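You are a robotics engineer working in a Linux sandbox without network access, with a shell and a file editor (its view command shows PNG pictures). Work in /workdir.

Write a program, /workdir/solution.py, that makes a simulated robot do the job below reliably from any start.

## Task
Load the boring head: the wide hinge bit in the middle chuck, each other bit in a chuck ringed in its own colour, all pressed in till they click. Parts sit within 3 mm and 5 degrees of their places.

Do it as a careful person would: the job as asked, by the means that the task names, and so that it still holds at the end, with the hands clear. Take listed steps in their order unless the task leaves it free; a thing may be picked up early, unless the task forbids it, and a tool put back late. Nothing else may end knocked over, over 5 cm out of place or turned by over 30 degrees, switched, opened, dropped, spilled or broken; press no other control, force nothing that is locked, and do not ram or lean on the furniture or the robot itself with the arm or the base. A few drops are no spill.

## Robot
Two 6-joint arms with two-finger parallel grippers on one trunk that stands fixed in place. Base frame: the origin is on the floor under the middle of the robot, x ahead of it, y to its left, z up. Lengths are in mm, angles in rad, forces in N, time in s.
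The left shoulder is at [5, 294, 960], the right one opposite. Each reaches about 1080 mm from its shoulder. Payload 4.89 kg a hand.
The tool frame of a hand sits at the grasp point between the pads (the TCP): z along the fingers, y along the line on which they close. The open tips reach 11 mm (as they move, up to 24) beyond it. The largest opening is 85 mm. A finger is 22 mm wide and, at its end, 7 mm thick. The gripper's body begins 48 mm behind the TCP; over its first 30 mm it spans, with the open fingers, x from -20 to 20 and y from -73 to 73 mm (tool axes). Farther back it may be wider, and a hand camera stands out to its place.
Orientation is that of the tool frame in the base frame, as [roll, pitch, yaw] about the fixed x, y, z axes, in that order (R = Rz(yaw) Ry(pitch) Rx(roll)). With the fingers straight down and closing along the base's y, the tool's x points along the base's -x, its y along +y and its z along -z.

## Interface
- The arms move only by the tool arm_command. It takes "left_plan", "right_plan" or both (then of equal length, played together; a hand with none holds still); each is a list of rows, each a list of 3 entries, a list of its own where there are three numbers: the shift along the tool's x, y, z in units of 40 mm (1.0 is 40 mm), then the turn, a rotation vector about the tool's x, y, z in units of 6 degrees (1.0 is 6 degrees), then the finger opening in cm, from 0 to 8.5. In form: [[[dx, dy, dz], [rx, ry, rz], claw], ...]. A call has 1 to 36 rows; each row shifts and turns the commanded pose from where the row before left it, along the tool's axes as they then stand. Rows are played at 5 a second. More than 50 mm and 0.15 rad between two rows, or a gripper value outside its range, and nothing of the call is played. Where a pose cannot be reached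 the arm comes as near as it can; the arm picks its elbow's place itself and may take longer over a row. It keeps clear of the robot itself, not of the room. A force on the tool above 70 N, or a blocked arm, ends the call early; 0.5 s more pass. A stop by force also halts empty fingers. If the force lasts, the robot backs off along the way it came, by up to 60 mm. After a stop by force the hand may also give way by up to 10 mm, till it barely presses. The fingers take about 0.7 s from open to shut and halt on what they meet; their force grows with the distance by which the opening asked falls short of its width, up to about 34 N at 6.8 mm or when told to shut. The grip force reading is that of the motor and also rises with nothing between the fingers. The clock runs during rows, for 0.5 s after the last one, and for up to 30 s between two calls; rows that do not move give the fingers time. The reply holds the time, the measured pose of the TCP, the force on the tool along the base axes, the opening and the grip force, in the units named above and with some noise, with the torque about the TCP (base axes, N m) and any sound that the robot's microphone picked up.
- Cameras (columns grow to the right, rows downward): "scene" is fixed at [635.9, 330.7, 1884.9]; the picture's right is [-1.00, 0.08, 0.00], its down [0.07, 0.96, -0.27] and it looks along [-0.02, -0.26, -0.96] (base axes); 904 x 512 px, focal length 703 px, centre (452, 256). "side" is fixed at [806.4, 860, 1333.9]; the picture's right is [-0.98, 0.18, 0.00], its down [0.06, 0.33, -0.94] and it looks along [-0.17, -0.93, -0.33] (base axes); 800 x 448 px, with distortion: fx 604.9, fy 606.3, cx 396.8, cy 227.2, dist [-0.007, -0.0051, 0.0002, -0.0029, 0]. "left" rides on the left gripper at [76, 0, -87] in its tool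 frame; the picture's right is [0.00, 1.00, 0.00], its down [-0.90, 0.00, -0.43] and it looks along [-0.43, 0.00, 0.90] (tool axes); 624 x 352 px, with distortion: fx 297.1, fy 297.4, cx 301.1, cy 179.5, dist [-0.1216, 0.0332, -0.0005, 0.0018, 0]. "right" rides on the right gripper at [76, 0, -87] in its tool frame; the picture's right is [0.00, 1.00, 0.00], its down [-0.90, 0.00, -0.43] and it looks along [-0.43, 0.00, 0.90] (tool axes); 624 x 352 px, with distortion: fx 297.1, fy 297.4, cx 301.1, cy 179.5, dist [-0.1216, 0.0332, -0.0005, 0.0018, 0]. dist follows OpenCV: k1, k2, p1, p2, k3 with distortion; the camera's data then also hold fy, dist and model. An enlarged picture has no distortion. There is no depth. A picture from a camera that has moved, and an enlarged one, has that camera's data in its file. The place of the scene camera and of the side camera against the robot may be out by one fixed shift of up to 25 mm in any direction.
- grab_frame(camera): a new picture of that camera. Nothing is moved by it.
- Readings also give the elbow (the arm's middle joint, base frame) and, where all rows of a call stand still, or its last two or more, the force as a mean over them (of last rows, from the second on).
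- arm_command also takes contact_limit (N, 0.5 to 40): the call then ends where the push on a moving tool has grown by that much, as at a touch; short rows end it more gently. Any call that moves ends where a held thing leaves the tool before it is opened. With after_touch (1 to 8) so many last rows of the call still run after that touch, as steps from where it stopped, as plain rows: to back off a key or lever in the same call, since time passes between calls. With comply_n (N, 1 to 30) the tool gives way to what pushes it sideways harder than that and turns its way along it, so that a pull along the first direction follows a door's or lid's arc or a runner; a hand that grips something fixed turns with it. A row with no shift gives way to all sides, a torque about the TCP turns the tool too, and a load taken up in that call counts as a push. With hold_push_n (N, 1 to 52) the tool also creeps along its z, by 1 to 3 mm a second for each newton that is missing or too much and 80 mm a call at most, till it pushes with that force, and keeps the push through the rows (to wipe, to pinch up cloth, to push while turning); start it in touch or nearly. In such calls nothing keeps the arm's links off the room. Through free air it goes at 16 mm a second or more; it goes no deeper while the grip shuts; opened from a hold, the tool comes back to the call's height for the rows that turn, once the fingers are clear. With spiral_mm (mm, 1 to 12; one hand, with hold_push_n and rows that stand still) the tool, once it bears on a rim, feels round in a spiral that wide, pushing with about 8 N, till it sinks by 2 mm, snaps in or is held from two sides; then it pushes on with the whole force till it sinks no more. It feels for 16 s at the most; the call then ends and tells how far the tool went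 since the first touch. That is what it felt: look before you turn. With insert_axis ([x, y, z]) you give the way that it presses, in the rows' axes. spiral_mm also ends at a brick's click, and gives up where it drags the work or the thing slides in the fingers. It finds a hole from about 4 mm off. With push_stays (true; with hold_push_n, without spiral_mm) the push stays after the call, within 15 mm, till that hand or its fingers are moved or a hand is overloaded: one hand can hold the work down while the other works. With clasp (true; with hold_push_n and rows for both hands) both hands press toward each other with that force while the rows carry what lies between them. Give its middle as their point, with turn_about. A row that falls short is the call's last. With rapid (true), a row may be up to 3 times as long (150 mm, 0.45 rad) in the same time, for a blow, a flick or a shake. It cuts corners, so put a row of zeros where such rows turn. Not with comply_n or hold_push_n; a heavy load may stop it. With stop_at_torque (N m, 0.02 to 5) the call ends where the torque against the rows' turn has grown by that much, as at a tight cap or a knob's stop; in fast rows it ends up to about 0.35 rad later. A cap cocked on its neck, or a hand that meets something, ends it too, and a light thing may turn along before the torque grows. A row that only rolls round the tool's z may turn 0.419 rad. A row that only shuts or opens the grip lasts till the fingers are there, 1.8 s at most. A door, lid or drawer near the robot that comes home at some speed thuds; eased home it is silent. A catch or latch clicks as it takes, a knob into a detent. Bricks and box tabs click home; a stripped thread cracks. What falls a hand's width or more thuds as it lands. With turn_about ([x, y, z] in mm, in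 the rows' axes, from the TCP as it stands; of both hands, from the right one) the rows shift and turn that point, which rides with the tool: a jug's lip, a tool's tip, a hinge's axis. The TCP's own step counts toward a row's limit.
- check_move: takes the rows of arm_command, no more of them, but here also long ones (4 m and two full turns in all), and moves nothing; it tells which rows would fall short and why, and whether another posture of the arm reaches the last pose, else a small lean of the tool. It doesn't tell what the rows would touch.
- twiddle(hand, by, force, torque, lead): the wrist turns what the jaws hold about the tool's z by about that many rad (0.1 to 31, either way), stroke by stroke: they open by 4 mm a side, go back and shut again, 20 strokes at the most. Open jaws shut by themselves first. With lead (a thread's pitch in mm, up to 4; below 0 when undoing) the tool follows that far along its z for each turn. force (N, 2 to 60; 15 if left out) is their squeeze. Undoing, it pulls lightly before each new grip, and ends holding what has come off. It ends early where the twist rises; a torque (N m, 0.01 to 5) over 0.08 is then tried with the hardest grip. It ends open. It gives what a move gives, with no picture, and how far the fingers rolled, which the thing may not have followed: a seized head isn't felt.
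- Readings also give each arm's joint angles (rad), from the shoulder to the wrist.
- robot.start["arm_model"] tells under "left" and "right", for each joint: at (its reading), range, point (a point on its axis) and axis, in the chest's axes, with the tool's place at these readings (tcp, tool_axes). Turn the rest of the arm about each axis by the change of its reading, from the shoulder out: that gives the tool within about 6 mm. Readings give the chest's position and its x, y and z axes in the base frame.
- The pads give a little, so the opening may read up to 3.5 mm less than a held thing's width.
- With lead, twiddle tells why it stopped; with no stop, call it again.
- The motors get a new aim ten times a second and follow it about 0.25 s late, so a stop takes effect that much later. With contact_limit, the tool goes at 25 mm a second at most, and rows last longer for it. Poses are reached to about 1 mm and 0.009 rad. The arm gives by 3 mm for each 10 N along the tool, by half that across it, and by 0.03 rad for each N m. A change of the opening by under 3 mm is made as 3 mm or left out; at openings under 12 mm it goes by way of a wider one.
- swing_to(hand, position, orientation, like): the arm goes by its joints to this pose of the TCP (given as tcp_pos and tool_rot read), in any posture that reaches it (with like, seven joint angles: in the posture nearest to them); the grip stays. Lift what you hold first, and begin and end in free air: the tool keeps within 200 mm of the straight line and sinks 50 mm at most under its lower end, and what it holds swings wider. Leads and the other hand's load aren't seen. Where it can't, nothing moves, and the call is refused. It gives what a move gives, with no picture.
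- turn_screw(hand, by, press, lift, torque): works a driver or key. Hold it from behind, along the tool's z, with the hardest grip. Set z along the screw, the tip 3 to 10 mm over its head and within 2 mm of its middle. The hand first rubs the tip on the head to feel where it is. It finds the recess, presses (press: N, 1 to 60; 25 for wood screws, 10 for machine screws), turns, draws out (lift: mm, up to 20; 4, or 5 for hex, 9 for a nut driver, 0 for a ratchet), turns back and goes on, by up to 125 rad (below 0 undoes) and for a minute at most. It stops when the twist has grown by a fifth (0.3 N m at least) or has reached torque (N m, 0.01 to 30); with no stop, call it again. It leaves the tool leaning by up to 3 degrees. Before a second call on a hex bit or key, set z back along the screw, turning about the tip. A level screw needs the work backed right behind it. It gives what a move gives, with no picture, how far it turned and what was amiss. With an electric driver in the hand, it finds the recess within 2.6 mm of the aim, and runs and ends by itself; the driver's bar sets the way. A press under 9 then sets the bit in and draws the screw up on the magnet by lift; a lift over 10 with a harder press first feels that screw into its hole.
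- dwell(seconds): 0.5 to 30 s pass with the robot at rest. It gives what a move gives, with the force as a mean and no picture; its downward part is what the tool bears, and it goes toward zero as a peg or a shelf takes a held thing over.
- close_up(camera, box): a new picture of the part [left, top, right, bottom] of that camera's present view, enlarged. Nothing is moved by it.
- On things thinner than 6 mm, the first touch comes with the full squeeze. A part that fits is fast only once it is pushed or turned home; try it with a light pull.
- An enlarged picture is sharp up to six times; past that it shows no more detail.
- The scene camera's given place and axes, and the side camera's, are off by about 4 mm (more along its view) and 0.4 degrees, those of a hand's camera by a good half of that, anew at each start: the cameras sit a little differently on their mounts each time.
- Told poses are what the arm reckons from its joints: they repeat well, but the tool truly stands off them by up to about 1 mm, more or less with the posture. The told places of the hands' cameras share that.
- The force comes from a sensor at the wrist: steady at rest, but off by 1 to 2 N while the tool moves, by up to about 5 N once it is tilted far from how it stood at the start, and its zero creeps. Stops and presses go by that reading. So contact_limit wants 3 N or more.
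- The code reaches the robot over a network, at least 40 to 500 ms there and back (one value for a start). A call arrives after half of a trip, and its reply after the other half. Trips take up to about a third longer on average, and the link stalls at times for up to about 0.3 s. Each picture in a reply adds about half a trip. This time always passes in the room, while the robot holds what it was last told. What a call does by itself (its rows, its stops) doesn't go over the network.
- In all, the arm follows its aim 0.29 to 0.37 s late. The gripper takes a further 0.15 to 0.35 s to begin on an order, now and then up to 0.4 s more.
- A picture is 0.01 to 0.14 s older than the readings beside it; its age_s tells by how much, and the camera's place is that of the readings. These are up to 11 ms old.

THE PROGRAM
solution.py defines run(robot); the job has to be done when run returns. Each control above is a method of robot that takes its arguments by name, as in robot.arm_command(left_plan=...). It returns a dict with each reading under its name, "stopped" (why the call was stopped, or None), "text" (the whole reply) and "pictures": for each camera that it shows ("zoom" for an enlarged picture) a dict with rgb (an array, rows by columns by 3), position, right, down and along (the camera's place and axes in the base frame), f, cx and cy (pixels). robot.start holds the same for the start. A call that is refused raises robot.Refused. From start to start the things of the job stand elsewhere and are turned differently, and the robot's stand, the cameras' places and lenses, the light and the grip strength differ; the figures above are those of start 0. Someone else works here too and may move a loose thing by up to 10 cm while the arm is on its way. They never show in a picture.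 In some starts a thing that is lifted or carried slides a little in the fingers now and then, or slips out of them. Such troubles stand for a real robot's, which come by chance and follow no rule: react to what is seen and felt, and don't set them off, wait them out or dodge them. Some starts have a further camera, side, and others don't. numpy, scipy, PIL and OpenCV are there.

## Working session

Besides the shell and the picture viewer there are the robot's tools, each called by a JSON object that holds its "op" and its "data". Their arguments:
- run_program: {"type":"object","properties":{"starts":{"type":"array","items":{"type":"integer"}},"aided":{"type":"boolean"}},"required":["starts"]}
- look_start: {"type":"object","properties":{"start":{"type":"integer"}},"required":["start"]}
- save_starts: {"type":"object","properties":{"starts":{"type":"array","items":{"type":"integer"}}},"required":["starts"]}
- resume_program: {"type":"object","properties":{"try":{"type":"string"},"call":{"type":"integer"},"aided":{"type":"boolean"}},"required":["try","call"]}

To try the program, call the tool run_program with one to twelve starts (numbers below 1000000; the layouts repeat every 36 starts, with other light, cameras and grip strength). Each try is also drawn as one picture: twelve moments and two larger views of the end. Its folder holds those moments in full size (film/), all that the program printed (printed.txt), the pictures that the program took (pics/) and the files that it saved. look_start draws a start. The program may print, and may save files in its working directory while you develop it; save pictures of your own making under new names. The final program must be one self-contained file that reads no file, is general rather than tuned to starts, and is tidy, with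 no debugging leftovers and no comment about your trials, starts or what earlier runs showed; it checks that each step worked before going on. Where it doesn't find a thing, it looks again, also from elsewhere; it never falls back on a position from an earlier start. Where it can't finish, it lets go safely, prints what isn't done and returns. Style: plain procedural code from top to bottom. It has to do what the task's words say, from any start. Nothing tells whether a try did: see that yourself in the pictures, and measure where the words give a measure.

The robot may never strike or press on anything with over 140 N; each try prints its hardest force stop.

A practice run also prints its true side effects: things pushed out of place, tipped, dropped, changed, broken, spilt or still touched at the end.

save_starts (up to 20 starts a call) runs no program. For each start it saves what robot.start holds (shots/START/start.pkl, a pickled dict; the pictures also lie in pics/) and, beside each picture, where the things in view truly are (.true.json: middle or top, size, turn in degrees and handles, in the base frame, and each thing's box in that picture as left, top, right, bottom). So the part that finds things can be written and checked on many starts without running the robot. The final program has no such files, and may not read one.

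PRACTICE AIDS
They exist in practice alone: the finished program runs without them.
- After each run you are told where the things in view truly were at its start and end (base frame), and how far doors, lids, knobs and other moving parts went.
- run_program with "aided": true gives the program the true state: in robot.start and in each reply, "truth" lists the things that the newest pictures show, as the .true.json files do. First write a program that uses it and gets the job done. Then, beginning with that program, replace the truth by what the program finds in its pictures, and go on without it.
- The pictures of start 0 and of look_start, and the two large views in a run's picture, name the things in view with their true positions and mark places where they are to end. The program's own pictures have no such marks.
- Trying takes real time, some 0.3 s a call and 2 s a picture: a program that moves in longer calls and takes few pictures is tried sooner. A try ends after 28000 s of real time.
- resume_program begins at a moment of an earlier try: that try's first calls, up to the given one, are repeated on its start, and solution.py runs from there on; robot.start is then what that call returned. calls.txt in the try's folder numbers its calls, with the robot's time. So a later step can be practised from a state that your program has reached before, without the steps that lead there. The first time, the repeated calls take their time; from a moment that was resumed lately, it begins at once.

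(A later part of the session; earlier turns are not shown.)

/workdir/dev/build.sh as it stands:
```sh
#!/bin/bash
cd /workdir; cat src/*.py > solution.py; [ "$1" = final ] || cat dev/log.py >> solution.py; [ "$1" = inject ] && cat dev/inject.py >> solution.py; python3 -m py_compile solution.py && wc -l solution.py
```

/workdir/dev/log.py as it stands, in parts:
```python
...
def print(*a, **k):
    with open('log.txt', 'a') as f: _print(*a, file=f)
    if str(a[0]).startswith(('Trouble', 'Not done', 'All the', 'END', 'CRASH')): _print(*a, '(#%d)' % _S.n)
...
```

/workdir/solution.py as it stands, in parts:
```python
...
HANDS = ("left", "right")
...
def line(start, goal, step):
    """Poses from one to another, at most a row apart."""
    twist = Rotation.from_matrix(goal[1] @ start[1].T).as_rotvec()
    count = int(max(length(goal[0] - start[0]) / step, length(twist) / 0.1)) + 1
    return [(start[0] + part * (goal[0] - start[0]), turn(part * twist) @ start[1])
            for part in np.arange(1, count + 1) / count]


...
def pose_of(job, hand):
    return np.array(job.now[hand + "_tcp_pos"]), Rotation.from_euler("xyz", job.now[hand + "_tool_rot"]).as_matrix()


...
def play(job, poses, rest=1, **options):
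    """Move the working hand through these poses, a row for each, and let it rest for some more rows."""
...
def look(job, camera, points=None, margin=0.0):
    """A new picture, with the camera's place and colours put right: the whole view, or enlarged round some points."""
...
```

View /workdir/runs/053_start389/film.png

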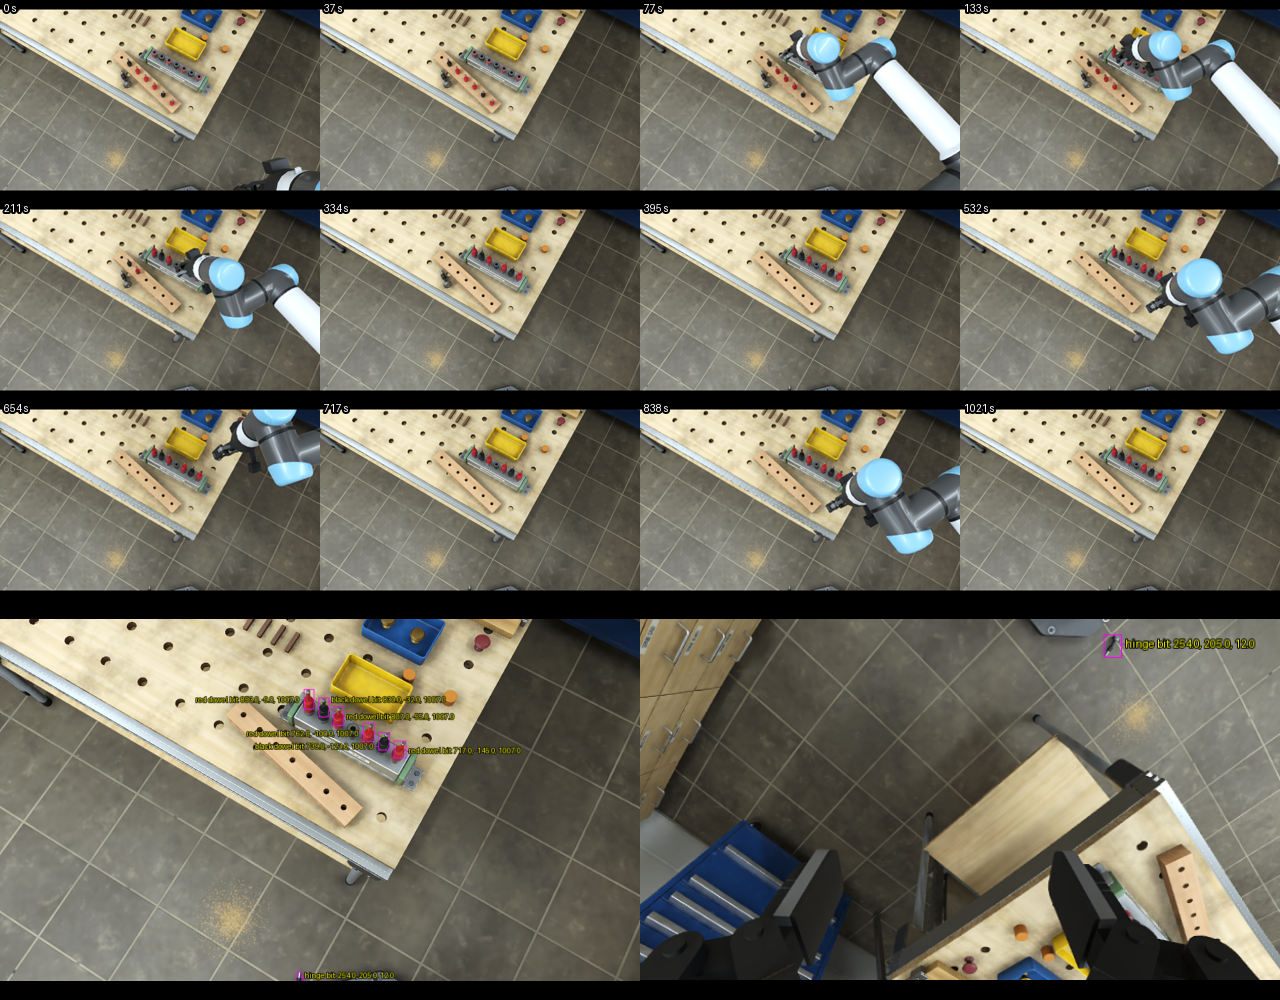

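```bash
cd /workdir; ls runs/053_start389 | head; sed -n 155,215p runs/053_start389/calls.txt | tr '\n' ';'; echo; ls runs/053_start389/pics | sed -n 1,200p | grep png | tr '\n' ' '; ls runs/053_start389/film; cat dev/mont.py
```

```text
calls.txt
film
film.png
pics
printed.txt
solution.py
155 333.8 s grab_frame;156 336.1 s close_up;157 337.0 s grab_frame;158 337.4 s grab_frame;159 350.8 s close_up;160 352.1 s grab_frame;161 367.7 s arm_command;162 367.9 s close_up;163 372.3 s arm_command;164 375.2 s arm_command;165 377.6 s arm_command;166 379.9 s arm_command;167 382.0 s arm_command;168 384.0 s arm_command;169 391.6 s arm_command;170 391.9 s grab_frame;171 394.2 s close_up;172 395.0 s grab_frame;173 395.5 s grab_frame;174 407.4 s close_up;175 408.1 s close_up;176 408.8 s close_up;177 409.7 s close_up;178 410.4 s close_up;179 411.4 s close_up;180 412.1 s close_up;181 412.8 s close_up;182 413.4 s close_up;183 414.1 s close_up;184 414.9 s close_up;185 415.7 s close_up;186 422.6 s arm_command;187 422.9 s grab_frame;188 434.0 s close_up;189 434.8 s close_up;190 435.4 s close_up;191 436.1 s close_up;192 437.1 s close_up;193 438.1 s close_up;194 438.8 s close_up;195 439.5 s close_up;196 440.2 s close_up;197 440.8 s close_up;198 441.8 s close_up;199 442.7 s close_up;200 443.5 s close_up;201 444.3 s close_up;202 444.9 s close_up;203 445.6 s close_up;204 446.4 s close_up;205 447.3 s close_up;206 447.9 s close_up;207 448.6 s close_up;208 449.4 s close_up;209 450.1 s close_up;210 450.9 s close_up;211 451.7 s close_up;212 452.4 s close_up;213 453.2 s close_up;214 453.9 s close_up;215 454.7 s close_up;
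000_left.png 000_right.png 000_scene.png 000_side.png 004_scene.png 005_zoom.png 008_left.png 009_zoom.png 014_right.png 015_zoom.png 018_scene.png 019_scene.png 020_zoom.png 021_scene.png 024_zoom.png 032_zoom.png 040_zoom.png 051_zoom.png 054_zoom.png 062_zoom.png 070_zoom.png 079_zoom.png 081_zoom.png 089_zoom.png 097_zoom.png 107_zoom.png 109_zoom.png 117_zoom.png 128_zoom.png 136_zoom.png 139_zoom.png 146_zoom.png 153_zoom.png 161_zoom.png 164_zoom.png 171_zoom.png 178_zoom.png 186_zoom.png 188_scene.png 189_zoom.png 190_scene.png 191_scene.png 192_zoom.png 193_scene.png 195_zoom.png 204_scene.png 205_zoom.png 206_scene.png 207_scene.png 208_zoom.png 209_zoom.png 210_zoom.png 211_zoom.png 212_zoom.png 213_zoom.png 214_zoom.png 215_zoom.png 216_zoom.png 217_zoom.png 218_zoom.png 219_zoom.png 222_right.png 223_zoom.png 224_zoom.png 225_zoom.png 226_zoom.png 227_zoom.png 228_zoom.png 229_zoom.png 230_zoom.png 231_zoom.png 232_zoom.png 233_zoom.png 234_zoom.png 235_zoom.png 236_zoom.png 237_zoom.png 239_zoom.png 240_zoom.png 241_zoom.png 242_zoom.png 243_zoom.png 244_zoom.png 245_zoom.png 246_zoom.png 247_zoom.png 248_zoom.png 249_zoom.png 250_zoom.png 251_zoom.png 254_left.png 255_zoom.png 257_zoom.png 258_zoom.png 259_zoom.png 260_zoom.png 261_zoom.png 262_zoom.png 263_zoom.png 264_zoom.png 00_0s.png
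01_37s.png
02_77s.png
03_133s.png
04_211s.png
05_334s.png
06_395s.png
07_532s.png
08_654s.png
09_717s.png
10_838s.png
11_1021s.png
import sys
from PIL import Image, ImageDraw
out,cols=sys.argv[1],int(sys.argv[2]); fs=sys.argv[3:]
ims=[Image.open(f).convert('RGB') for f in fs]
w=max(i.width for i in ims); h=max(i.height for i in ims)
W=Image.new('RGB',(w*cols,h*((len(ims)+cols-1)//cols)))
for k,(i,f) in enumerate(zip(ims,fs)):
    ImageDraw.Draw(i).text((4,2),'/'.join(f.split('/')[-3:]) if 'pics' in f else '/'.join(f.split('/')[-2:]),fill=(255,0,255),font_size=14); W.paste(i,((k%cols)*w,(k//cols)*h))
W.save(out,quality=92)
```

```bash
cd /workdir; python3 dev/mont.py dev/m.jpg 2 runs/053_start389/pics/{192_zoom,195_zoom,193_scene,204_scene}.png; cat runs/053_start389/pics/195_zoom.json; grep -n "hinge" runs/053_start388/printed.txt; sed -n 150,200p runs/053_start388/calls.txt | tr '\n' ';'; ls runs/053_start388/pics | grep png | tail -22 | tr '\n' ' '; cat dev/lib.py | head -60
```

```text
{"position": [665.0, 118.3, 1108.9], "right": [0.2315, -0.9669, 0.1073], "down": [-0.8759, -0.2552, -0.4097], "along": [0.4234, 0.0009, -0.9059], "f": 596.1, "cx": 298.9, "cy": 280.2, "age_s": 0.105}1:Trouble: the fingers did not close on the hinge bit
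150 298.7 s arm_command;151 299.9 s arm_command;152 302.1 s arm_command;153 303.9 s arm_command;154 304.1 s close_up;155 309.4 s arm_command;156 309.6 s grab_frame;157 311.8 s close_up;158 312.6 s grab_frame;159 312.9 s grab_frame;160 325.1 s close_up;161 326.1 s grab_frame;162 339.4 s arm_command;163 339.6 s close_up;164 343.5 s arm_command;165 346.3 s arm_command;166 348.6 s arm_command;167 350.6 s arm_command;168 352.5 s arm_command;169 354.3 s arm_command;170 360.7 s arm_command;171 360.9 s grab_frame;172 363.1 s close_up;173 363.8 s grab_frame;174 364.1 s grab_frame;175 376.9 s close_up;176 377.9 s grab_frame;177 390.6 s arm_command;178 390.8 s close_up;179 394.9 s arm_command;180 397.8 s arm_command;181 400.0 s arm_command;182 401.8 s arm_command;183 410.1 s arm_command;184 414.1 s arm_command;185 416.1 s arm_command;186 418.0 s arm_command;187 426.9 s arm_command;188 430.8 s arm_command;189 431.0 s close_up;190 435.2 s arm_command;191 438.0 s arm_command;192 440.0 s arm_command;193 441.8 s arm_command;194 455.3 s arm_command;195 455.5 s close_up;196 458.6 s arm_command;197 460.0 s arm_command;198 462.5 s arm_command;199 464.1 s arm_command;200 465.7 s arm_command;164_zoom.png 172_zoom.png 179_zoom.png 187_zoom.png 189_scene.png 190_zoom.png 191_scene.png 192_scene.png 193_zoom.png 194_scene.png 196_zoom.png 205_scene.png 206_zoom.png 207_scene.png 208_scene.png 209_zoom.png 210_scene.png 212_zoom.png 225_zoom.png 232_zoom.png 239_zoom.png 255_zoom.png import glob, pickle, json, time, sys
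src=''.join(open(f).read() for f in sorted(glob.glob('/workdir/src/*.py')))
open('/workdir/dev/_all.py','w').write(src)
exec(compile(src,'/workdir/dev/_all.py','exec'))
np.set_printoptions(suppress=True,precision=2,linewidth=200)
L=lambda f:pickle.load(open(f,'rb'))
def truth(s):
    th={}
    for f in glob.glob(f'/workdir/shots/{s}/pics/*.true.json'):
        for t in json.load(open(f))['things']: th[(t['name'],tuple(t['centre']))]=t
    return list(th.values())
def pose_r(r,h): return np.array(r[h+'_tcp_pos'],float), Rotation.from_euler('xyz',r[h+'_tool_rot']).as_matrix()
def draw(pic,pts,col=(0,255,0),im=None,k=1):
    if im is None: im=cv2.resize(pic['rgb'],None,fx=k,fy=k,interpolation=cv2.INTER_CUBIC)
    for u in project(pic,pts):
        if np.abs(u).max()<5000: cv2.circle(im,(np.round(((u+.5)*k-.5)*16).astype(int)).tolist(),10,col,-1,cv2.LINE_AA,4)
    return im
def sheet(ims,cols,name):
    h=max(i.shape[0] for i in ims);w=max(i.shape[1] for i in ims)
    W=np.zeros((h*((len(ims)+cols-1)//cols),w*cols,3),'u1')
    for k,i in enumerate(ims): W[k//cols*h:k//cols*h+i.shape[0],k%cols*w:k%cols*w+i.shape[1]]=i
    cv2.imwrite(name,W[...,::-1],[cv2.IMWRITE_JPEG_QUALITY,92])
def label(im,t): 
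    im=np.ascontiguousarray(im); cv2.putText(im,t,(3,14),0,.5,(255,0,255),1,cv2.LINE_AA); return im
def P(run,n):
    p=L(glob.glob(f'/workdir/runs/{run:03d}_*/p{n:03d}.pkl')[0]); p['rgb']=cv2.imdecode(p['rgb'],1); return p
```

View /workdir/dev/m.jpg

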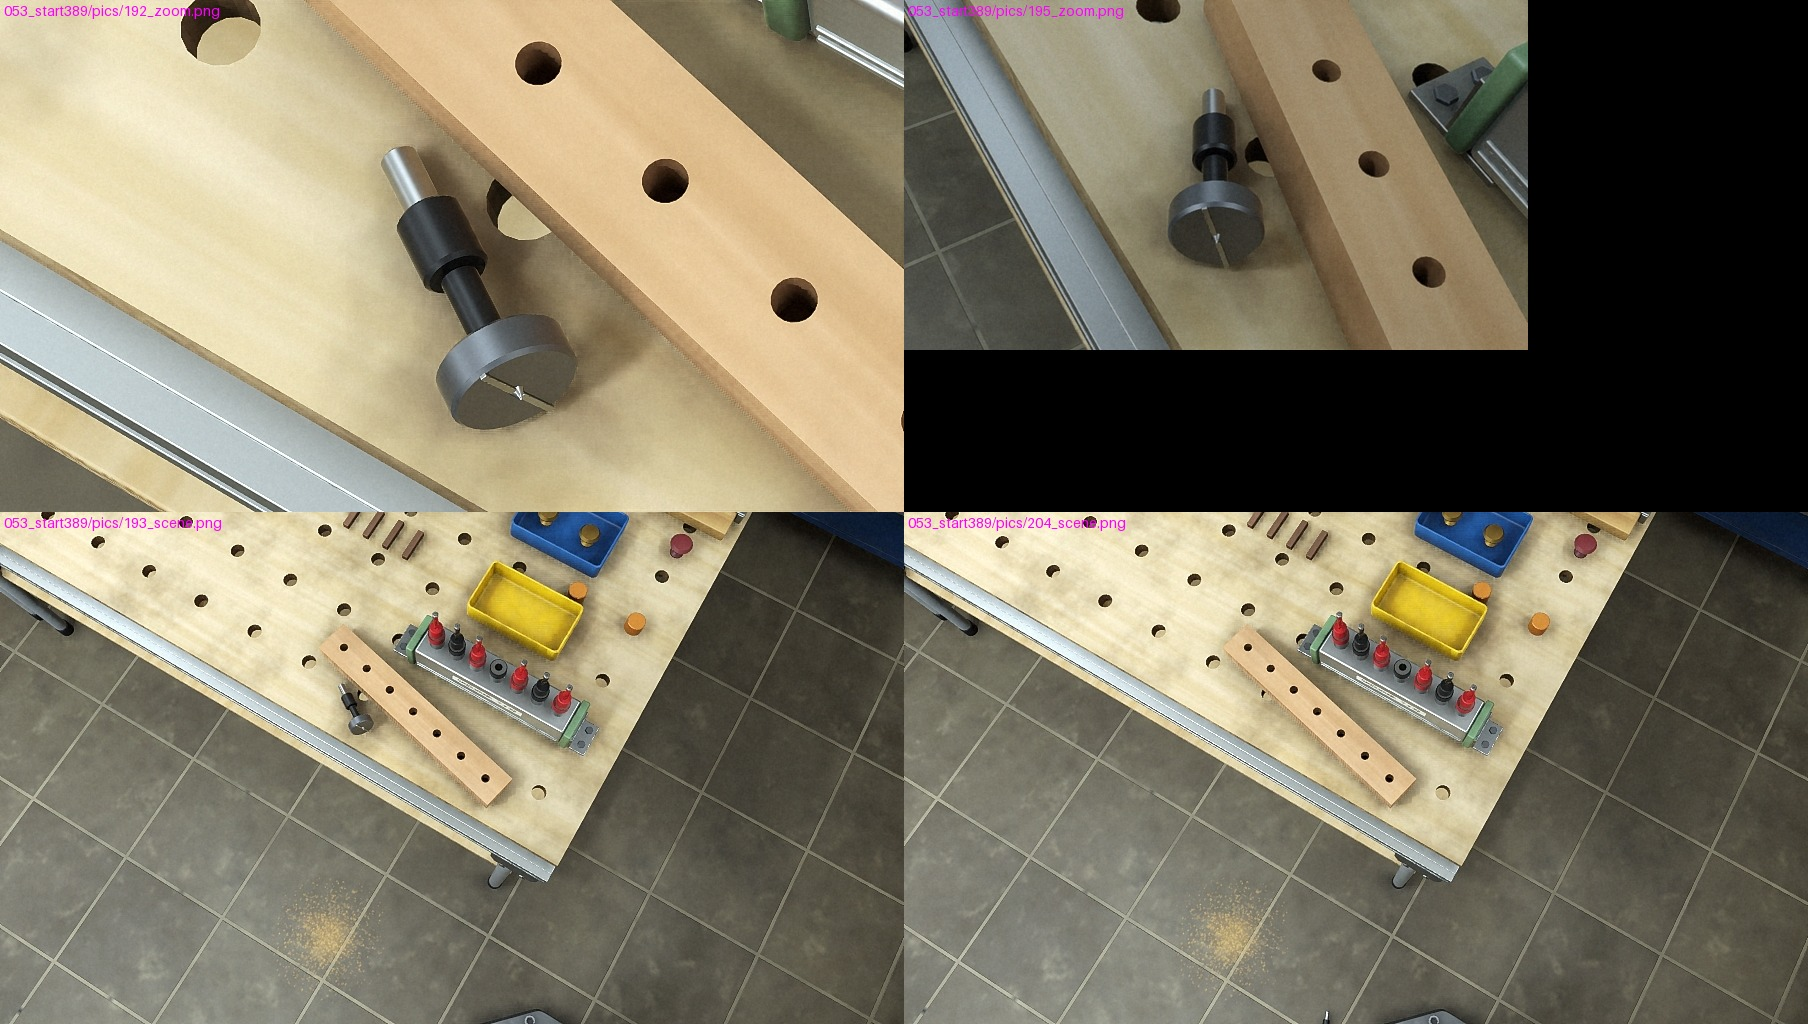

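```bash
cd /workdir; dev/build.sh; cat >> solution.py <<'E'
def free_hand(job):
    look(job, 'scene'); look(job, job.hand); raise KeyError('stop')
E
```

```text
1562 solution.py
```

{"op": "run_program", "data": {"starts": [388,389], "aided": true}}

```text
start 388: the program ran to its end; ended at 438 s after 203 calls; force stops 0; side effects: none; picture: runs/054_start388/film.png
truly, at the start (base frame, mm): red dowel bit middle [800.0, 31.0, 949.0], turned -43.0 degrees; black dowel bit middle [706.0, -70.0, 949.0], turned -43.0 degrees; red dowel bit middle [769.0, -3.0, 949.0], turned -43.0 degrees; hinge bit middle [938.0, 48.0, 912.0], turned -58.0 degrees; red dowel bit middle [675.0, -104.0, 949.0], turned -43.0 degrees; black dowel bit middle [831.0, 65.0, 949.0], turned -43.0 degrees; red dowel bit middle [737.0, -36.0, 949.0], turned -43.0 degrees; bit block middle [769.0, -3.0, 915.0], turned -133.0 degrees
truly, at the end (base frame, mm): red dowel bit middle [752.0, -181.0, 1007.0], turned -33.0 degrees; black dowel bit middle [865.0, -67.0, 1007.0], turned -31.0 degrees; red dowel bit middle [798.0, -136.0, 1007.0], turned -58.0 degrees; hinge bit middle [820.0, -113.0, 1006.0], turned -155.0 degrees; red dowel bit middle [888.0, -45.0, 1007.0], turned -49.0 degrees; black dowel bit middle [775.0, -158.0, 1007.0], turned -57.0 degrees; red dowel bit middle [843.0, -90.0, 1007.0], turned -29.0 degrees
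All the bits have clicked in. (#203)
END calls 203 real 658 (#203)

start 389: the program ran to its end; ended at 434 s after 191 calls; force stops 0; side effects: none; picture: runs/054_start389/film.png
truly, at the start (base frame, mm): red dowel bit middle [811.0, 70.0, 949.0], turned -58.0 degrees; black dowel bit middle [694.0, -3.0, 949.0], turned -58.0 degrees; red dowel bit middle [772.0, 46.0, 949.0], turned -58.0 degrees; hinge bit middle [807.0, 128.0, 912.0], turned 77.0 degrees; red dowel bit middle [655.0, -27.0, 949.0], turned -58.0 degrees; black dowel bit middle [850.0, 94.0, 949.0], turned -58.0 degrees; red dowel bit middle [733.0, 22.0, 949.0], turned -58.0 degrees
truly, at the end (base frame, mm): red dowel bit middle [717.0, -145.0, 1007.0], turned -50.0 degrees; black dowel bit middle [830.0, -32.0, 1007.0], turned -51.0 degrees; red dowel bit middle [762.0, -100.0, 1007.0], turned -67.0 degrees; hinge bit middle [784.0, -78.0, 1006.0], turned -139.0 degrees; red dowel bit middle [853.0, -9.0, 1007.0], turned -62.0 degrees; black dowel bit middle [739.0, -123.0, 1007.0], turned -72.0 degrees; red dowel bit middle [807.0, -55.0, 1007.0], turned -51.0 degrees
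All the bits have clicked in. (#191)
END calls 191 real 634 (#191)
```

```bash
cd /workdir; for s in 388 389; do awk '/LOAD 3/{f=1} f' runs/054_start$s/log.txt | grep -v "lying\|fit #" | cut -c1-190 | head -32; echo; done
cat src/*.py > solution.py; cat >> solution.py <<'E'
def run(robot):
    np.set_printoptions(suppress=True, precision=2)
    def show(r, tag):
        for h in HANDS:
            print(tag, h, r[h+'_tcp_pos'], r[h+'_tool_rot'], 'F', r[h+'_force'], 'w', r[h+'_gripper_width'], r[h+'_finger_force'])
        print([l for l in r['text'].split('\n') if 'heard' in l or 'stop' in l], [(t['centre'], t.get('tilt')) for t in r.get('truth', []) if 'hinge' in t['name']])
    r = robot.start; show(r, 'start')
    h = min(HANDS, key=lambda h: r[h+'_tcp_pos'][2])
    show(robot.grab_frame(camera=h), 'pic'); robot.grab_frame(camera='scene')
    show(robot.arm_command(**{h+'_plan': [[[0,0,0],[0,0,0],0]]*4}), 'shut')
    show(robot.grab_frame(camera=h), 'pic')
E
```

```text
LOAD 3 call 153 real 450
   #154 t304 r rows 21 at [ 400.5 -448.9 1261.7] az-109/t0 err [0.6 0.6 1.8] F [0.2 0.  0.1] w 22.4/0  
   rack #156 [768.8  -3.3 929.7] 47.12 share 0.97 ooooooo []
RACK (array([768.8,  -3.3, 929.7]), np.float64(0.8224556573220101)) []
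PLAN left w12 axis [0. 1. 0.] pick az-2/t25 -3.4 total -19.1 to [974.9 100.  904.6] h100
   #161 t329 l rows 28 at [ 896.5   82.2 1023.5] az-2/t25 err [-0.5  1.1 -1.2] F [1.3 1.5 0.2] w 51.3/0  
   #163 t333 l rows 7 at [915.5  79.8 985.9] az-2/t25 err [ 0.7 -0.2  0.2] F [1.1 1.2 0.8] w 26.4/0  
   #164 t336 l rows 8 at [933.9  79.5 945.1] az-2/t25 err [0.2 0.1 0.2] F [0.9 0.8 0.1] w 26.4/0 contact_limit 
   #165 t338 l rows 0 at [933.9  79.5 945.1] az-2/t25 err  F [1.3 1.5 0.6] w 12.1/37  
   #166 t340 l rows 4 at [934.1  79.7 970. ] az-2/t25 err [ 0.2  0.2 -0.1] F [ 1.4  0.9 -1.6] w 12.1/37  
   #167 t343 l rows 10 at [945.  162.  969.7] az31/t28 err [-0.4  0.1  0.4] F [ 0.7  0.8 -0.9] w 12.1/36  
   #168 t347 l rows 17 at [946.1 161.5 944.2] az31/t28 err [ 0.7 -0.4  7.9] F [0.1 1.  0.9] w 12.1/37 contact_limit stopped in row 16 (left hand): the force on the tool changed by as much as
   #169 t349 l rows 0 at [946.1 161.5 944.2] az31/t28 err  F [0.7 1.3 0.3] w 26.4/0  
   #170 t351 l rows 4 at [927.7 150.7 983.8] az31/t28 err [-0.2 -0.1 -0.1] F [ 0.4  0.8 -0.1] w 26.4/0  
PLAN left w35 axis [-0.6  0.  -0.8] pick az-79/t39 -5.5 total -11.5 
   #171 t357 l rows 28 at [ 398.9  448.5 1259.2] az-61/t0 err [-1.  -0.8 -0.7] F [ 0.4 -0.2  0.3] w 26.4/0  
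PLAN left w12 axis [0. 1. 0.] pick az31/t28 -3.6 total -20.4 to [958.5   7.7 904.6] h100
   #173 t370 l rows 27 at [ 948.   248.8 1011.3] az-79/t39 err [ 0.6  2.6 -2. ] F [ 4.   0.5 -0.2] w 74.8/0  
   #175 t374 l rows 8 at [954.4 204.8 962.8] az-77/t40 err [-0.1 -0.4  0.6] F [ 3.9  1.1 -0.5] w 48.8/0  
   #176 t377 l rows 8 at [960.9 177.2 927.3] az-77/t40 err [ 0.2  0.1 -0.3] F [ 3.7  0.6 -0.2] w 48.8/0 contact_limit 
   #177 t379 l rows 0 at [960.8 177.2 927.5] az-77/t40 err  F [ 3.9  1.1 -0.8] w 34.8/36  
   #178 t381 l rows 4 at [961.1 177.1 952.2] az-77/t40 err [ 0.3 -0.1 -0.3] F [ 4.1  0.8 -2.5] w 34.8/36  
   #179 t394 l rows 29 at [ 811.6 -116.  1102.3] az20/t40 err [-1.3  0.3  0.5] F [ 1.4  1.4 -1.1] w 34.8/36  
   #181 t397 l rows 8 at [ 813.1 -115.6 1071.7] az17/t40 err [ 0.7 -0.7  0.2] F [ 1.2  1.1 -1.2] w 34.8/36 contact_limit 
   #182 t399 l rows 0 at [ 813.1 -115.7 1071.7] az17/t40 err  F [ 0.7  1.1 -1.3] w 34.8/37  
   #183 t401 l rows 5 at [ 812.6 -115.7 1062.3] az17/t40 err [-0.5  0.   1.1] F [1.5 1.7 2.4] w 34.8/36  
   #184 t403 l rows 1 at [ 812.8 -115.6 1058.3] az17/t40 err [-0.  -0.1 -0.5] F [1.1 1.5 1.1] w 34.8/36  
   #185 t404 l rows 1 at [ 812.8 -115.8 1056.8] az17/t40 err [-0.1 -0.3  0.3] F [1.6 1.9 1.9] w 34.8/36  
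   #186 t406 l rows 1 at [ 812.8 -115.8 1056.3] az17/t40 err [ 0.2  0.4 -0.3] F [1.7 1.6 2.3] w 34.8/36  
   #188 t408 l rows 0 at [ 812.9 -116.1 1055.2] az17/t40 err  F [1.  1.4 0.4] w 49.3/0  
   #189 t410 l rows 5 at [ 813.  -116.1 1091.2] az17/t40 err [0.1 0.  0.5] F [ 0.9  1.3 -0.1] w 49.3/0  
   #190 t412 l rows 0 at [ 813.  -116.1 1091.2] az17/t40 err  F [ 0.8  1.1 -0.5] w 13.2/0  

LOAD 3 call 153 real 462
   #154 t328 r rows 21 at [ 399.1 -447.3 1261.3] az-126/t0 err [-1.   2.   1.2] F [ 0.   0.5 -0.4] w 21.6/0  
   rack #156 [773.1  46.5 929.9] 31.26 share 0.96 ooooooo []
RACK (array([773.1,  46.5, 929.9]), np.float64(0.5455947891657105)) []
PLAN left w35 axis [-0.5  0.  -0.9] pick az8/t50 -10.5 total -15.0 
PLAN left w12 axis [0. 1. 0.] pick az-117/t16 -3.4 total -17.3 to [950.5 151.9 904.8] h120
   #161 t356 l rows 33 at [683.8 109.4 995.4] az8/t50 err [-0.2  0.8 -0.9] F [-0.5  1.   0.2] w 68.3/0  
   #163 t360 l rows 8 at [732.5 115.6 955.9] az8/t50 err [-0.2 -0.  -0.2] F [-0.9  0.6  0.3] w 43.2/0  
   #164 t363 l rows 8 at [767.  120.5 927.5] az8/t50 err [ 0.2 -0.1  0.5] F [-0.6  0.5  0.4] w 43.2/0 contact_limit 
   #165 t365 l rows 0 at [766.9 120.5 927.5] az8/t50 err  F [-0.5  0.5  0.8] w 33.7/31  
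   #166 t367 l rows 4 at [767.3 120.5 951.8] az9/t50 err [ 0.4  0.  -0.7] F [ 0.1  0.8 -1.7] w 33.7/31  
   #168 t389 l rows 37 at [ 776.9  -79.  1104.3] az25/t30 err [-1.7  0.8  1.2] F [ 0.4  0.9 -1.5] w 33.7/31  
   #170 t393 l rows 8 at [ 776.2  -80.7 1072.4] az26/t28 err [-0.3 -0.1 -0.4] F [ 0.5  1.1 -1.6] w 33.7/31 contact_limit 
   #171 t395 l rows 0 at [ 776.2  -80.7 1072.4] az26/t28 err  F [ 0.7  1.3 -1.5] w 33.7/31  
   #172 t397 l rows 5 at [ 777.1  -80.8 1062.9] az26/t29 err [ 0.9 -0.1  1. ] F [1.7 0.7 1.4] w 33.7/31  
   #173 t399 l rows 1 at [ 777.   -81.  1061.3] az26/t29 err [-0.4 -0.   1.9] F [0.8 1.4 4.4] w 33.7/30  
   #174 t401 l rows 1 at [ 777.   -80.8 1056.2] az26/t29 err [-0.   0.2 -1.6] F [1.5 0.7 2.7] w 33.7/31  
   #175 t402 l rows 1 at [ 777.   -80.8 1056.2] az26/t29 err [ 0.4 -0.2 -0.3] F [1.4 0.9 2.7] w 33.7/31  
   #177 t405 l rows 0 at [ 776.2  -80.7 1055. ] az26/t28 err  F [ 0.9  0.5 -0.1] w 48.8/0  
   #178 t407 l rows 5 at [ 776.3  -81.  1092.1] az26/t28 err [ 0.1 -0.3  0.1] F [ 0.4  0.9 -0.9] w 48.8/0  
   #179 t409 l rows 0 at [ 776.3  -81.  1092.1] az26/t28 err  F [ 0.2  0.8 -0.8] w 12.8/0  
   #180 t411 l rows 2 at [ 782.8  -77.3 1084.1] az26/t29 err [0.3 0.7 0.1] F [ 0.5  0.8 -0.5] w 12.8/0  
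   #181 t412 l rows 0 at [ 782.7  -77.4 1084.2] az26/t29 err  F [ 0.4  0.8 -0.5] w 12.8/0  
   #182 t414 l rows 1 at [ 782.5  -78.2 1080.3] az26/t29 err [-0.2 -0.8 -0.4] F [ 0.1  1.1 -0.2] w 12.8/0  
   #183 t416 l rows 1 at [ 782.6  -77.5 1078.5] az25/t29 err [0.2 0.6 1.7] F [1.  0.4 2. ] w 12.8/0  
   #184 t418 l rows 1 at [ 782.3  -77.7 1077.2] az25/t29 err [-0.5 -0.1  2.2] F [0.8 0.3 7. ] w 13.3/0  
   #185 t420 l rows 1 at [ 782.6  -78.  1076.5] az25/t29 err [ 0.2 -0.1  2.8] F [ 0.6  1.3 10.6] w 13.3/0  
   #186 t421 l rows 1 at [ 782.4  -77.7 1071.4] az26/t29 err [-0.3  0.1 -1.6] F [1.4 1.3 9.3] w 13.3/0  heard: snap
   #187 t423 l rows 1 at [ 782.5  -77.7 1071.5] az26/t29 err [ 0.7  0.3 -4.6] F [1.9 0.6 2.8] w 13.3/0  
   #188 t425 l rows 3 at [ 782.3  -78.8 1089.5] az26/t29 err [-0.2 -0.8 -0.5] F [ 0.5  0.6 -1.1] w 12.8/0  
   #189 t426 l rows 3 at [ 769.6  -84.9 1116. ] az26/t28 err [0.3 0.1 0.2] F [ 1.1  0.8 -0.7] w 60.0/0  
   #191 t434 l rows 28 at [ 400.1  450.4 1257.3] az-61/t0 err [ 0.   0.9 -2.8] F [ 0.5 -0.1 -0.1] w 60.0/0  
```

{"op": "resume_program", "data": {"try": "053_start389", "call": 164, "aided": true}}

```text
start 389: the program crashed; ended at 376 s after 1 calls; force stops 0; side effects: head bit on the floor; picture: runs/055_start389/film.png
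truly, at the start (base frame, mm): red dowel bit middle [811.0, 70.0, 949.0], turned -58.0 degrees; black dowel bit middle [694.0, -3.0, 949.0], turned -58.0 degrees; red dowel bit middle [772.0, 46.0, 949.0], turned -58.0 degrees; hinge bit middle [807.0, 128.0, 912.0], turned 77.0 degrees; red dowel bit middle [655.0, -27.0, 949.0], turned -58.0 degrees; black dowel bit middle [850.0, 94.0, 949.0], turned -58.0 degrees; red dowel bit middle [733.0, 22.0, 949.0], turned -58.0 degrees
truly, at the end (base frame, mm): red dowel bit middle [717.0, -145.0, 1007.0], turned -51.0 degrees; black dowel bit middle [830.0, -32.0, 1007.0], turned -46.0 degrees; red dowel bit middle [762.0, -100.0, 1007.0], turned -67.0 degrees; hinge bit middle [254.0, 205.0, 12.0], turned 65.0 degrees; red dowel bit middle [853.0, -9.0, 1007.0], turned -56.0 degrees; black dowel bit middle [739.0, -123.0, 1007.0], turned -62.0 degrees; red dowel bit middle [807.0, -55.0, 1007.0], turned -45.0 degrees; bit block middle [772.0, 46.0, 915.0], turned -148.0 degrees; yellow parts tray middle [884.0, -148.0, 917.0], turned 45.0 degrees; walnut peg middle [1036.0, -17.0, 905.0], turned 43.0 degrees; walnut peg middle [1061.0, 7.0, 905.0], turned 43.0 degrees; walnut peg middle [1085.0, 32.0, 905.0], turned 43.0 degrees; walnut peg middle [1110.0, 57.0, 905.0], turned 43.0 degrees; bench dog middle [894.0, -232.0, 898.0], turned -45.0 degrees; bench dog middle [826.0, -300.0, 898.0], turned -45.0 degrees; brass knob middle [1026.0, -225.0, 918.0], turned -35.0 degrees
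start left [766.8, 121.6, 927.1] [2.971, -0.855, 0.372] F [-0.7, 1.3, 0.4] w 43.2 0.0
start right [401.6, -450.0, 1261.5] [3.14, -0.004, -3.14] F [0.2, 0.0, -0.3] w 21.6 0.3
[] [([254.0, 205.0, 12.0], 80)]
Traceback (most recent call last):
  File "solution.py", line 1484, in run
    show(robot.grab_frame(camera=h), 'pic'); robot.grab_frame(camera='scene')
    ~~~~^^^^^^^^^^^^^^^^^^^^^^^^^^^^^^^^^^^
  File "solution.py", line 1480, in show
    print(tag, h, r[h+'_tcp_pos'], r[h+'_tool_rot'], 'F', r[h+'_force'], 'w', r[h+'_gripper_width'], r[h+'_finger_force'])
                  ~^^^^^^^^^^^^^^
KeyError: 'left_tcp_pos'
```

```bash
cd /workdir; python3 dev/mont.py dev/m.jpg 2 runs/053_start388/pics/{194_scene,205_scene}.png runs/055_start389/film/11*.png; ls runs/055_start389/film runs/055_start389/pics
cat src/*.py > solution.py; cat >> solution.py <<'E'
def run(robot):
    np.set_printoptions(suppress=True, precision=2)
    def show(r, tag):
        if 'left_tcp_pos' in r:
            print(tag, r['time_s'], r['left_tcp_pos'], r['left_tool_rot'], 'F', r['left_force'], 'w', r['left_gripper_width'])
        print([l for l in r['text'].split('\n') if 'heard' in l or 'stop' in l], [(t['centre'], t.get('tilt')) for t in r.get('truth', []) if 'hinge' in t['name']])
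    show(robot.start, 'start')
    show(robot.grab_frame(camera='left'), 'pic'); show(robot.grab_frame(camera='scene'), 'pic')
    show(robot.dwell(seconds=1), 'dwell'); show(robot.grab_frame(camera='left'), 'pic')
E
```

```text
runs/055_start389/film:
00_0s.png
01_25s.png
02_54s.png
03_77s.png
04_94s.png
05_118s.png
06_150s.png
07_179s.png
08_211s.png
09_257s.png
10_320s.png
11_376s.png

runs/055_start389/pics:
201_left.json
201_left.png
```

View /workdir/dev/m.jpg

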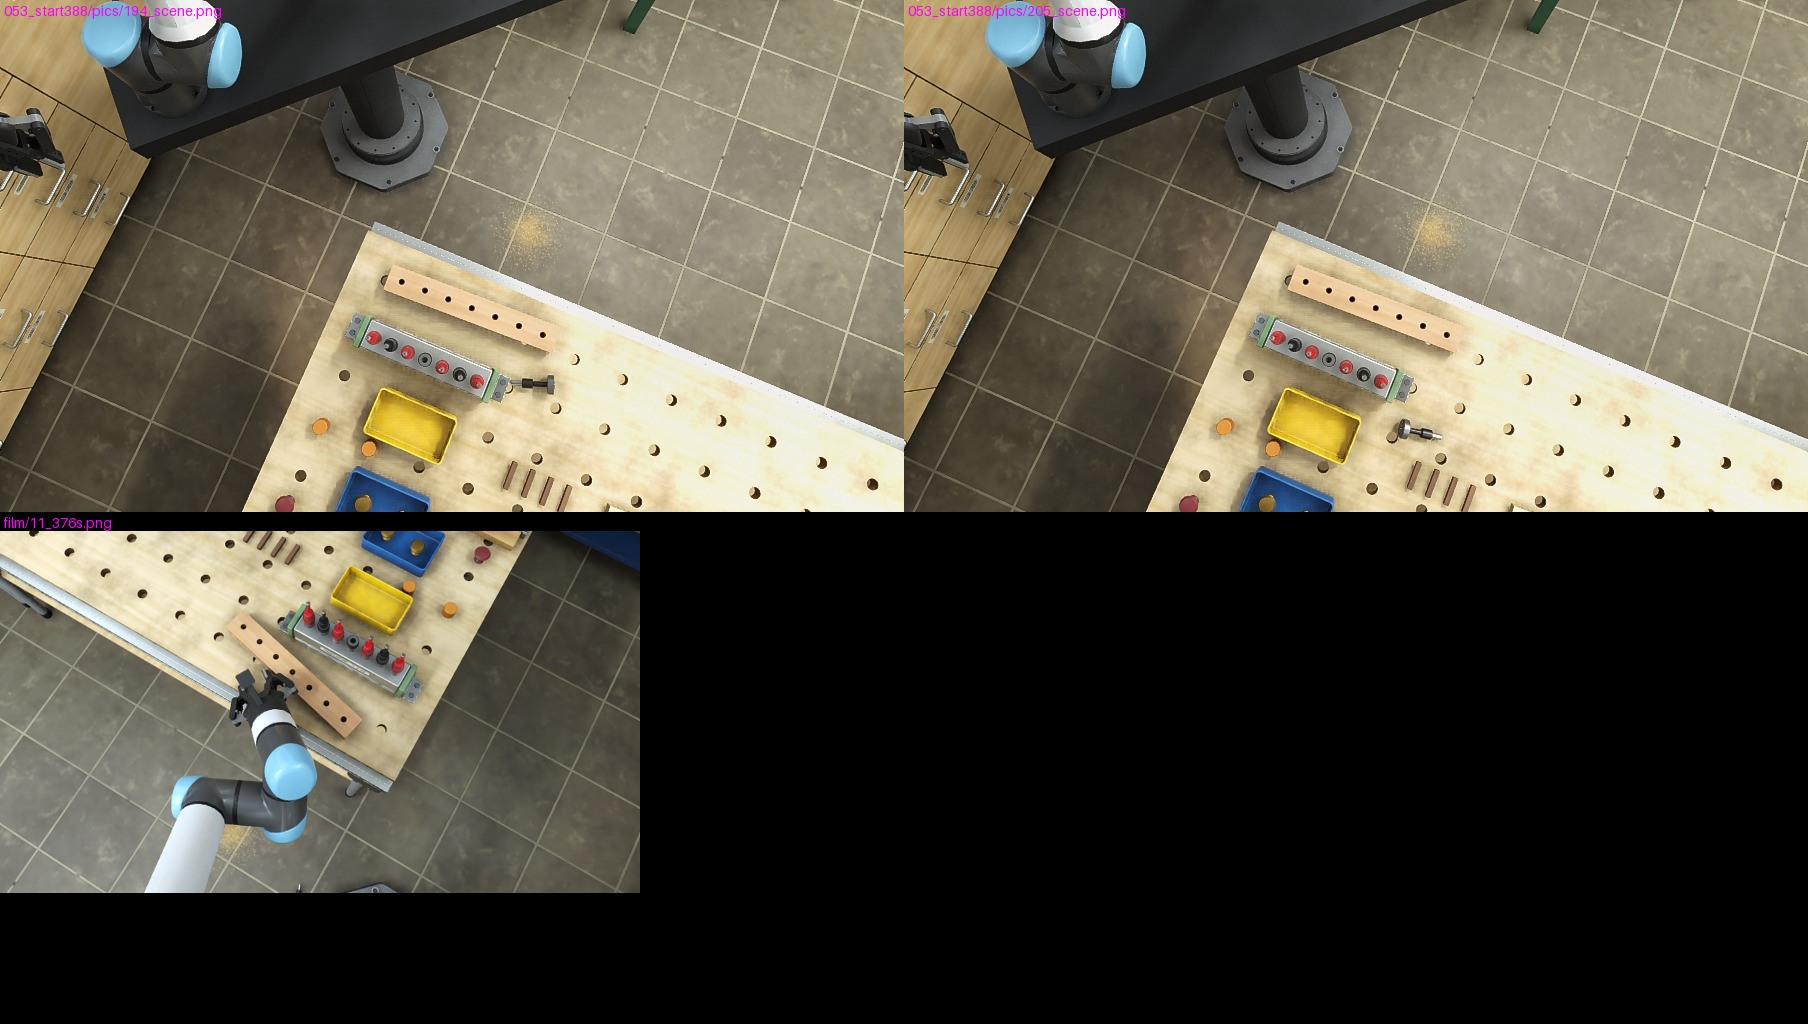

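{"op": "resume_program", "data": {"try": "053_start389", "call": 163, "aided": true}}

```text
start 389: the program ran to its end; ended at 376 s after 4 calls; force stops 0; side effects: head bit on the floor; picture: runs/056_start389/film.png
truly, at the start (base frame, mm): red dowel bit middle [811.0, 70.0, 949.0], turned -58.0 degrees; black dowel bit middle [694.0, -3.0, 949.0], turned -58.0 degrees; red dowel bit middle [772.0, 46.0, 949.0], turned -58.0 degrees; hinge bit middle [807.0, 128.0, 912.0], turned 77.0 degrees; red dowel bit middle [655.0, -27.0, 949.0], turned -58.0 degrees; black dowel bit middle [850.0, 94.0, 949.0], turned -58.0 degrees; red dowel bit middle [733.0, 22.0, 949.0], turned -58.0 degrees
truly, at the end (base frame, mm): red dowel bit middle [717.0, -145.0, 1007.0], turned -51.0 degrees; black dowel bit middle [830.0, -32.0, 1007.0], turned -46.0 degrees; red dowel bit middle [762.0, -100.0, 1007.0], turned -67.0 degrees; hinge bit middle [254.0, 205.0, 12.0], turned 65.0 degrees; red dowel bit middle [853.0, -9.0, 1007.0], turned -56.0 degrees; black dowel bit middle [739.0, -123.0, 1007.0], turned -62.0 degrees; red dowel bit middle [807.0, -55.0, 1007.0], turned -45.0 degrees; bit block middle [772.0, 46.0, 915.0], turned -148.0 degrees; yellow parts tray middle [884.0, -148.0, 917.0], turned 45.0 degrees; walnut peg middle [1036.0, -17.0, 905.0], turned 43.0 degrees; walnut peg middle [1061.0, 7.0, 905.0], turned 43.0 degrees; walnut peg middle [1085.0, 32.0, 905.0], turned 43.0 degrees; walnut peg middle [1110.0, 57.0, 905.0], turned 43.0 degrees; bench dog middle [894.0, -232.0, 898.0], turned -45.0 degrees; bench dog middle [826.0, -300.0, 898.0], turned -45.0 degrees; brass knob middle [1026.0, -225.0, 918.0], turned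 -35.0 degrees
start 372.3 [733.3, 115.3, 956.5] [2.971, -0.855, 0.367] F [-0.4, 1.1, 0.3] w 43.2
['heard: thud, thud'] [([430.0, 191.0, 16.0], 79)]
[] [([373.0, 216.0, 12.0], 80)]
[] [([330.0, 246.0, 12.0], 80)]
dwell 375.1 [733.3, 115.3, 956.5] [2.971, -0.855, 0.367] F [-0.2, 0.9, 0.3] w 43.2
[] [([254.0, 205.0, 12.0], 80)]
[] [([254.0, 205.0, 12.0], 80)]
```

```bash
cd /workdir; cat src/*.py > solution.py; cat >> solution.py <<'E'
def run(robot):
    np.set_printoptions(suppress=True, precision=1)
    def show(r, tag):
        if 'left_tcp_pos' in r:
            print(tag, r['time_s'], r['left_tcp_pos'], 'F', r['left_force'], 'w', r['left_gripper_width'], [l for l in r['text'].split('\n') if 'heard' in l or 'stop' in l])
        else:
            print('    ', [(t['centre'], t.get('tilt')) for t in r.get('truth', []) if 'hinge' in t['name']])
    r = robot.dwell(seconds=0.5); show(r, 'dwell')
    show(robot.grab_frame(camera='left'), 'pic')
    job = SimpleNamespace(robot=robot, now=r, hand='left', openings={'left': 43.2}, clicked=False)
    goal = np.array([733.3, 115.3, 956.5]), Rotation.from_euler('xyz', [2.971, -0.855, 0.367]).as_matrix()
    for pose in line(pose_of(job, 'left'), goal, 9):
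        play(job, [pose], rest=0); show(job.now, 'step'); show(robot.grab_frame(camera='left'), 'pic')
E
```

```text
(no output)
```

{"op": "resume_program", "data": {"try": "053_start389", "call": 162, "aided": true}}

```text
start 389: the program ran to its end; ended at 382 s after 16 calls; force stops 0; side effects: head bit on the floor; picture: runs/057_start389/film.png
truly, at the start (base frame, mm): red dowel bit middle [811.0, 70.0, 949.0], turned -58.0 degrees; black dowel bit middle [694.0, -3.0, 949.0], turned -58.0 degrees; red dowel bit middle [772.0, 46.0, 949.0], turned -58.0 degrees; hinge bit middle [807.0, 128.0, 912.0], turned 77.0 degrees; red dowel bit middle [655.0, -27.0, 949.0], turned -58.0 degrees; black dowel bit middle [850.0, 94.0, 949.0], turned -58.0 degrees; red dowel bit middle [733.0, 22.0, 949.0], turned -58.0 degrees
truly, at the end (base frame, mm): red dowel bit middle [717.0, -145.0, 1007.0], turned -51.0 degrees; black dowel bit middle [830.0, -32.0, 1007.0], turned -46.0 degrees; red dowel bit middle [762.0, -100.0, 1007.0], turned -67.0 degrees; hinge bit middle [254.0, 205.0, 12.0], turned 65.0 degrees; red dowel bit middle [853.0, -9.0, 1007.0], turned -56.0 degrees; black dowel bit middle [739.0, -123.0, 1007.0], turned -62.0 degrees; red dowel bit middle [807.0, -55.0, 1007.0], turned -45.0 degrees; bit block middle [772.0, 46.0, 915.0], turned -148.0 degrees; yellow parts tray middle [884.0, -148.0, 917.0], turned 45.0 degrees; walnut peg middle [1036.0, -17.0, 905.0], turned 43.0 degrees; walnut peg middle [1061.0, 7.0, 905.0], turned 43.0 degrees; walnut peg middle [1085.0, 32.0, 905.0], turned 43.0 degrees; walnut peg middle [1110.0, 57.0, 905.0], turned 43.0 degrees; bench dog middle [894.0, -232.0, 898.0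], turned -45.0 degrees; bench dog middle [826.0, -300.0, 898.0], turned -45.0 degrees; brass knob middle [1026.0, -225.0, 918.0], turned -35.0 degrees
dwell 369.4 [684.5, 110.4, 995.4] F [-0.5, 0.6, 0.5] w 68.3 []
     [([807.0, 128.0, 912.0], 80)]
step 371.8 [692.3, 111.0, 990.1] F [-0.7, 0.6, 0.6] w 43.2 []
     [([807.0, 128.0, 912.0], 80)]
step 373.3 [698.3, 111.3, 984.3] F [-0.6, 0.8, -0.2] w 43.2 []
     [([807.0, 128.0, 912.0], 80)]
step 375.0 [705.6, 112.9, 978.7] F [-0.6, 1.1, 0.2] w 43.2 []
     [([807.0, 128.0, 912.0], 80)]
step 376.7 [711.5, 113.3, 974.0] F [-0.9, 0.7, -0.3] w 43.2 []
     [([692.0, 168.0, 777.0], 139)]
step 378.4 [720.1, 114.2, 967.1] F [-0.4, 0.9, 0.2] w 43.2 ['heard: thud']
     [([284.0, 239.0, 12.0], 80)]
step 380.1 [726.1, 114.3, 962.3] F [-0.7, 0.9, 0.1] w 43.2 []
     [([254.0, 205.0, 12.0], 80)]
step 381.8 [733.6, 115.1, 955.7] F [-0.6, 0.9, 0.5] w 43.2 []
     [([254.0, 205.0, 12.0], 80)]
```

```bash
cd /workdir; dev/build.sh final; cmp solution.py dev/final_v51.py && cmp solution.py runs/053_start389/solution.py && echo same
```

```text
1475 solution.py
same
```

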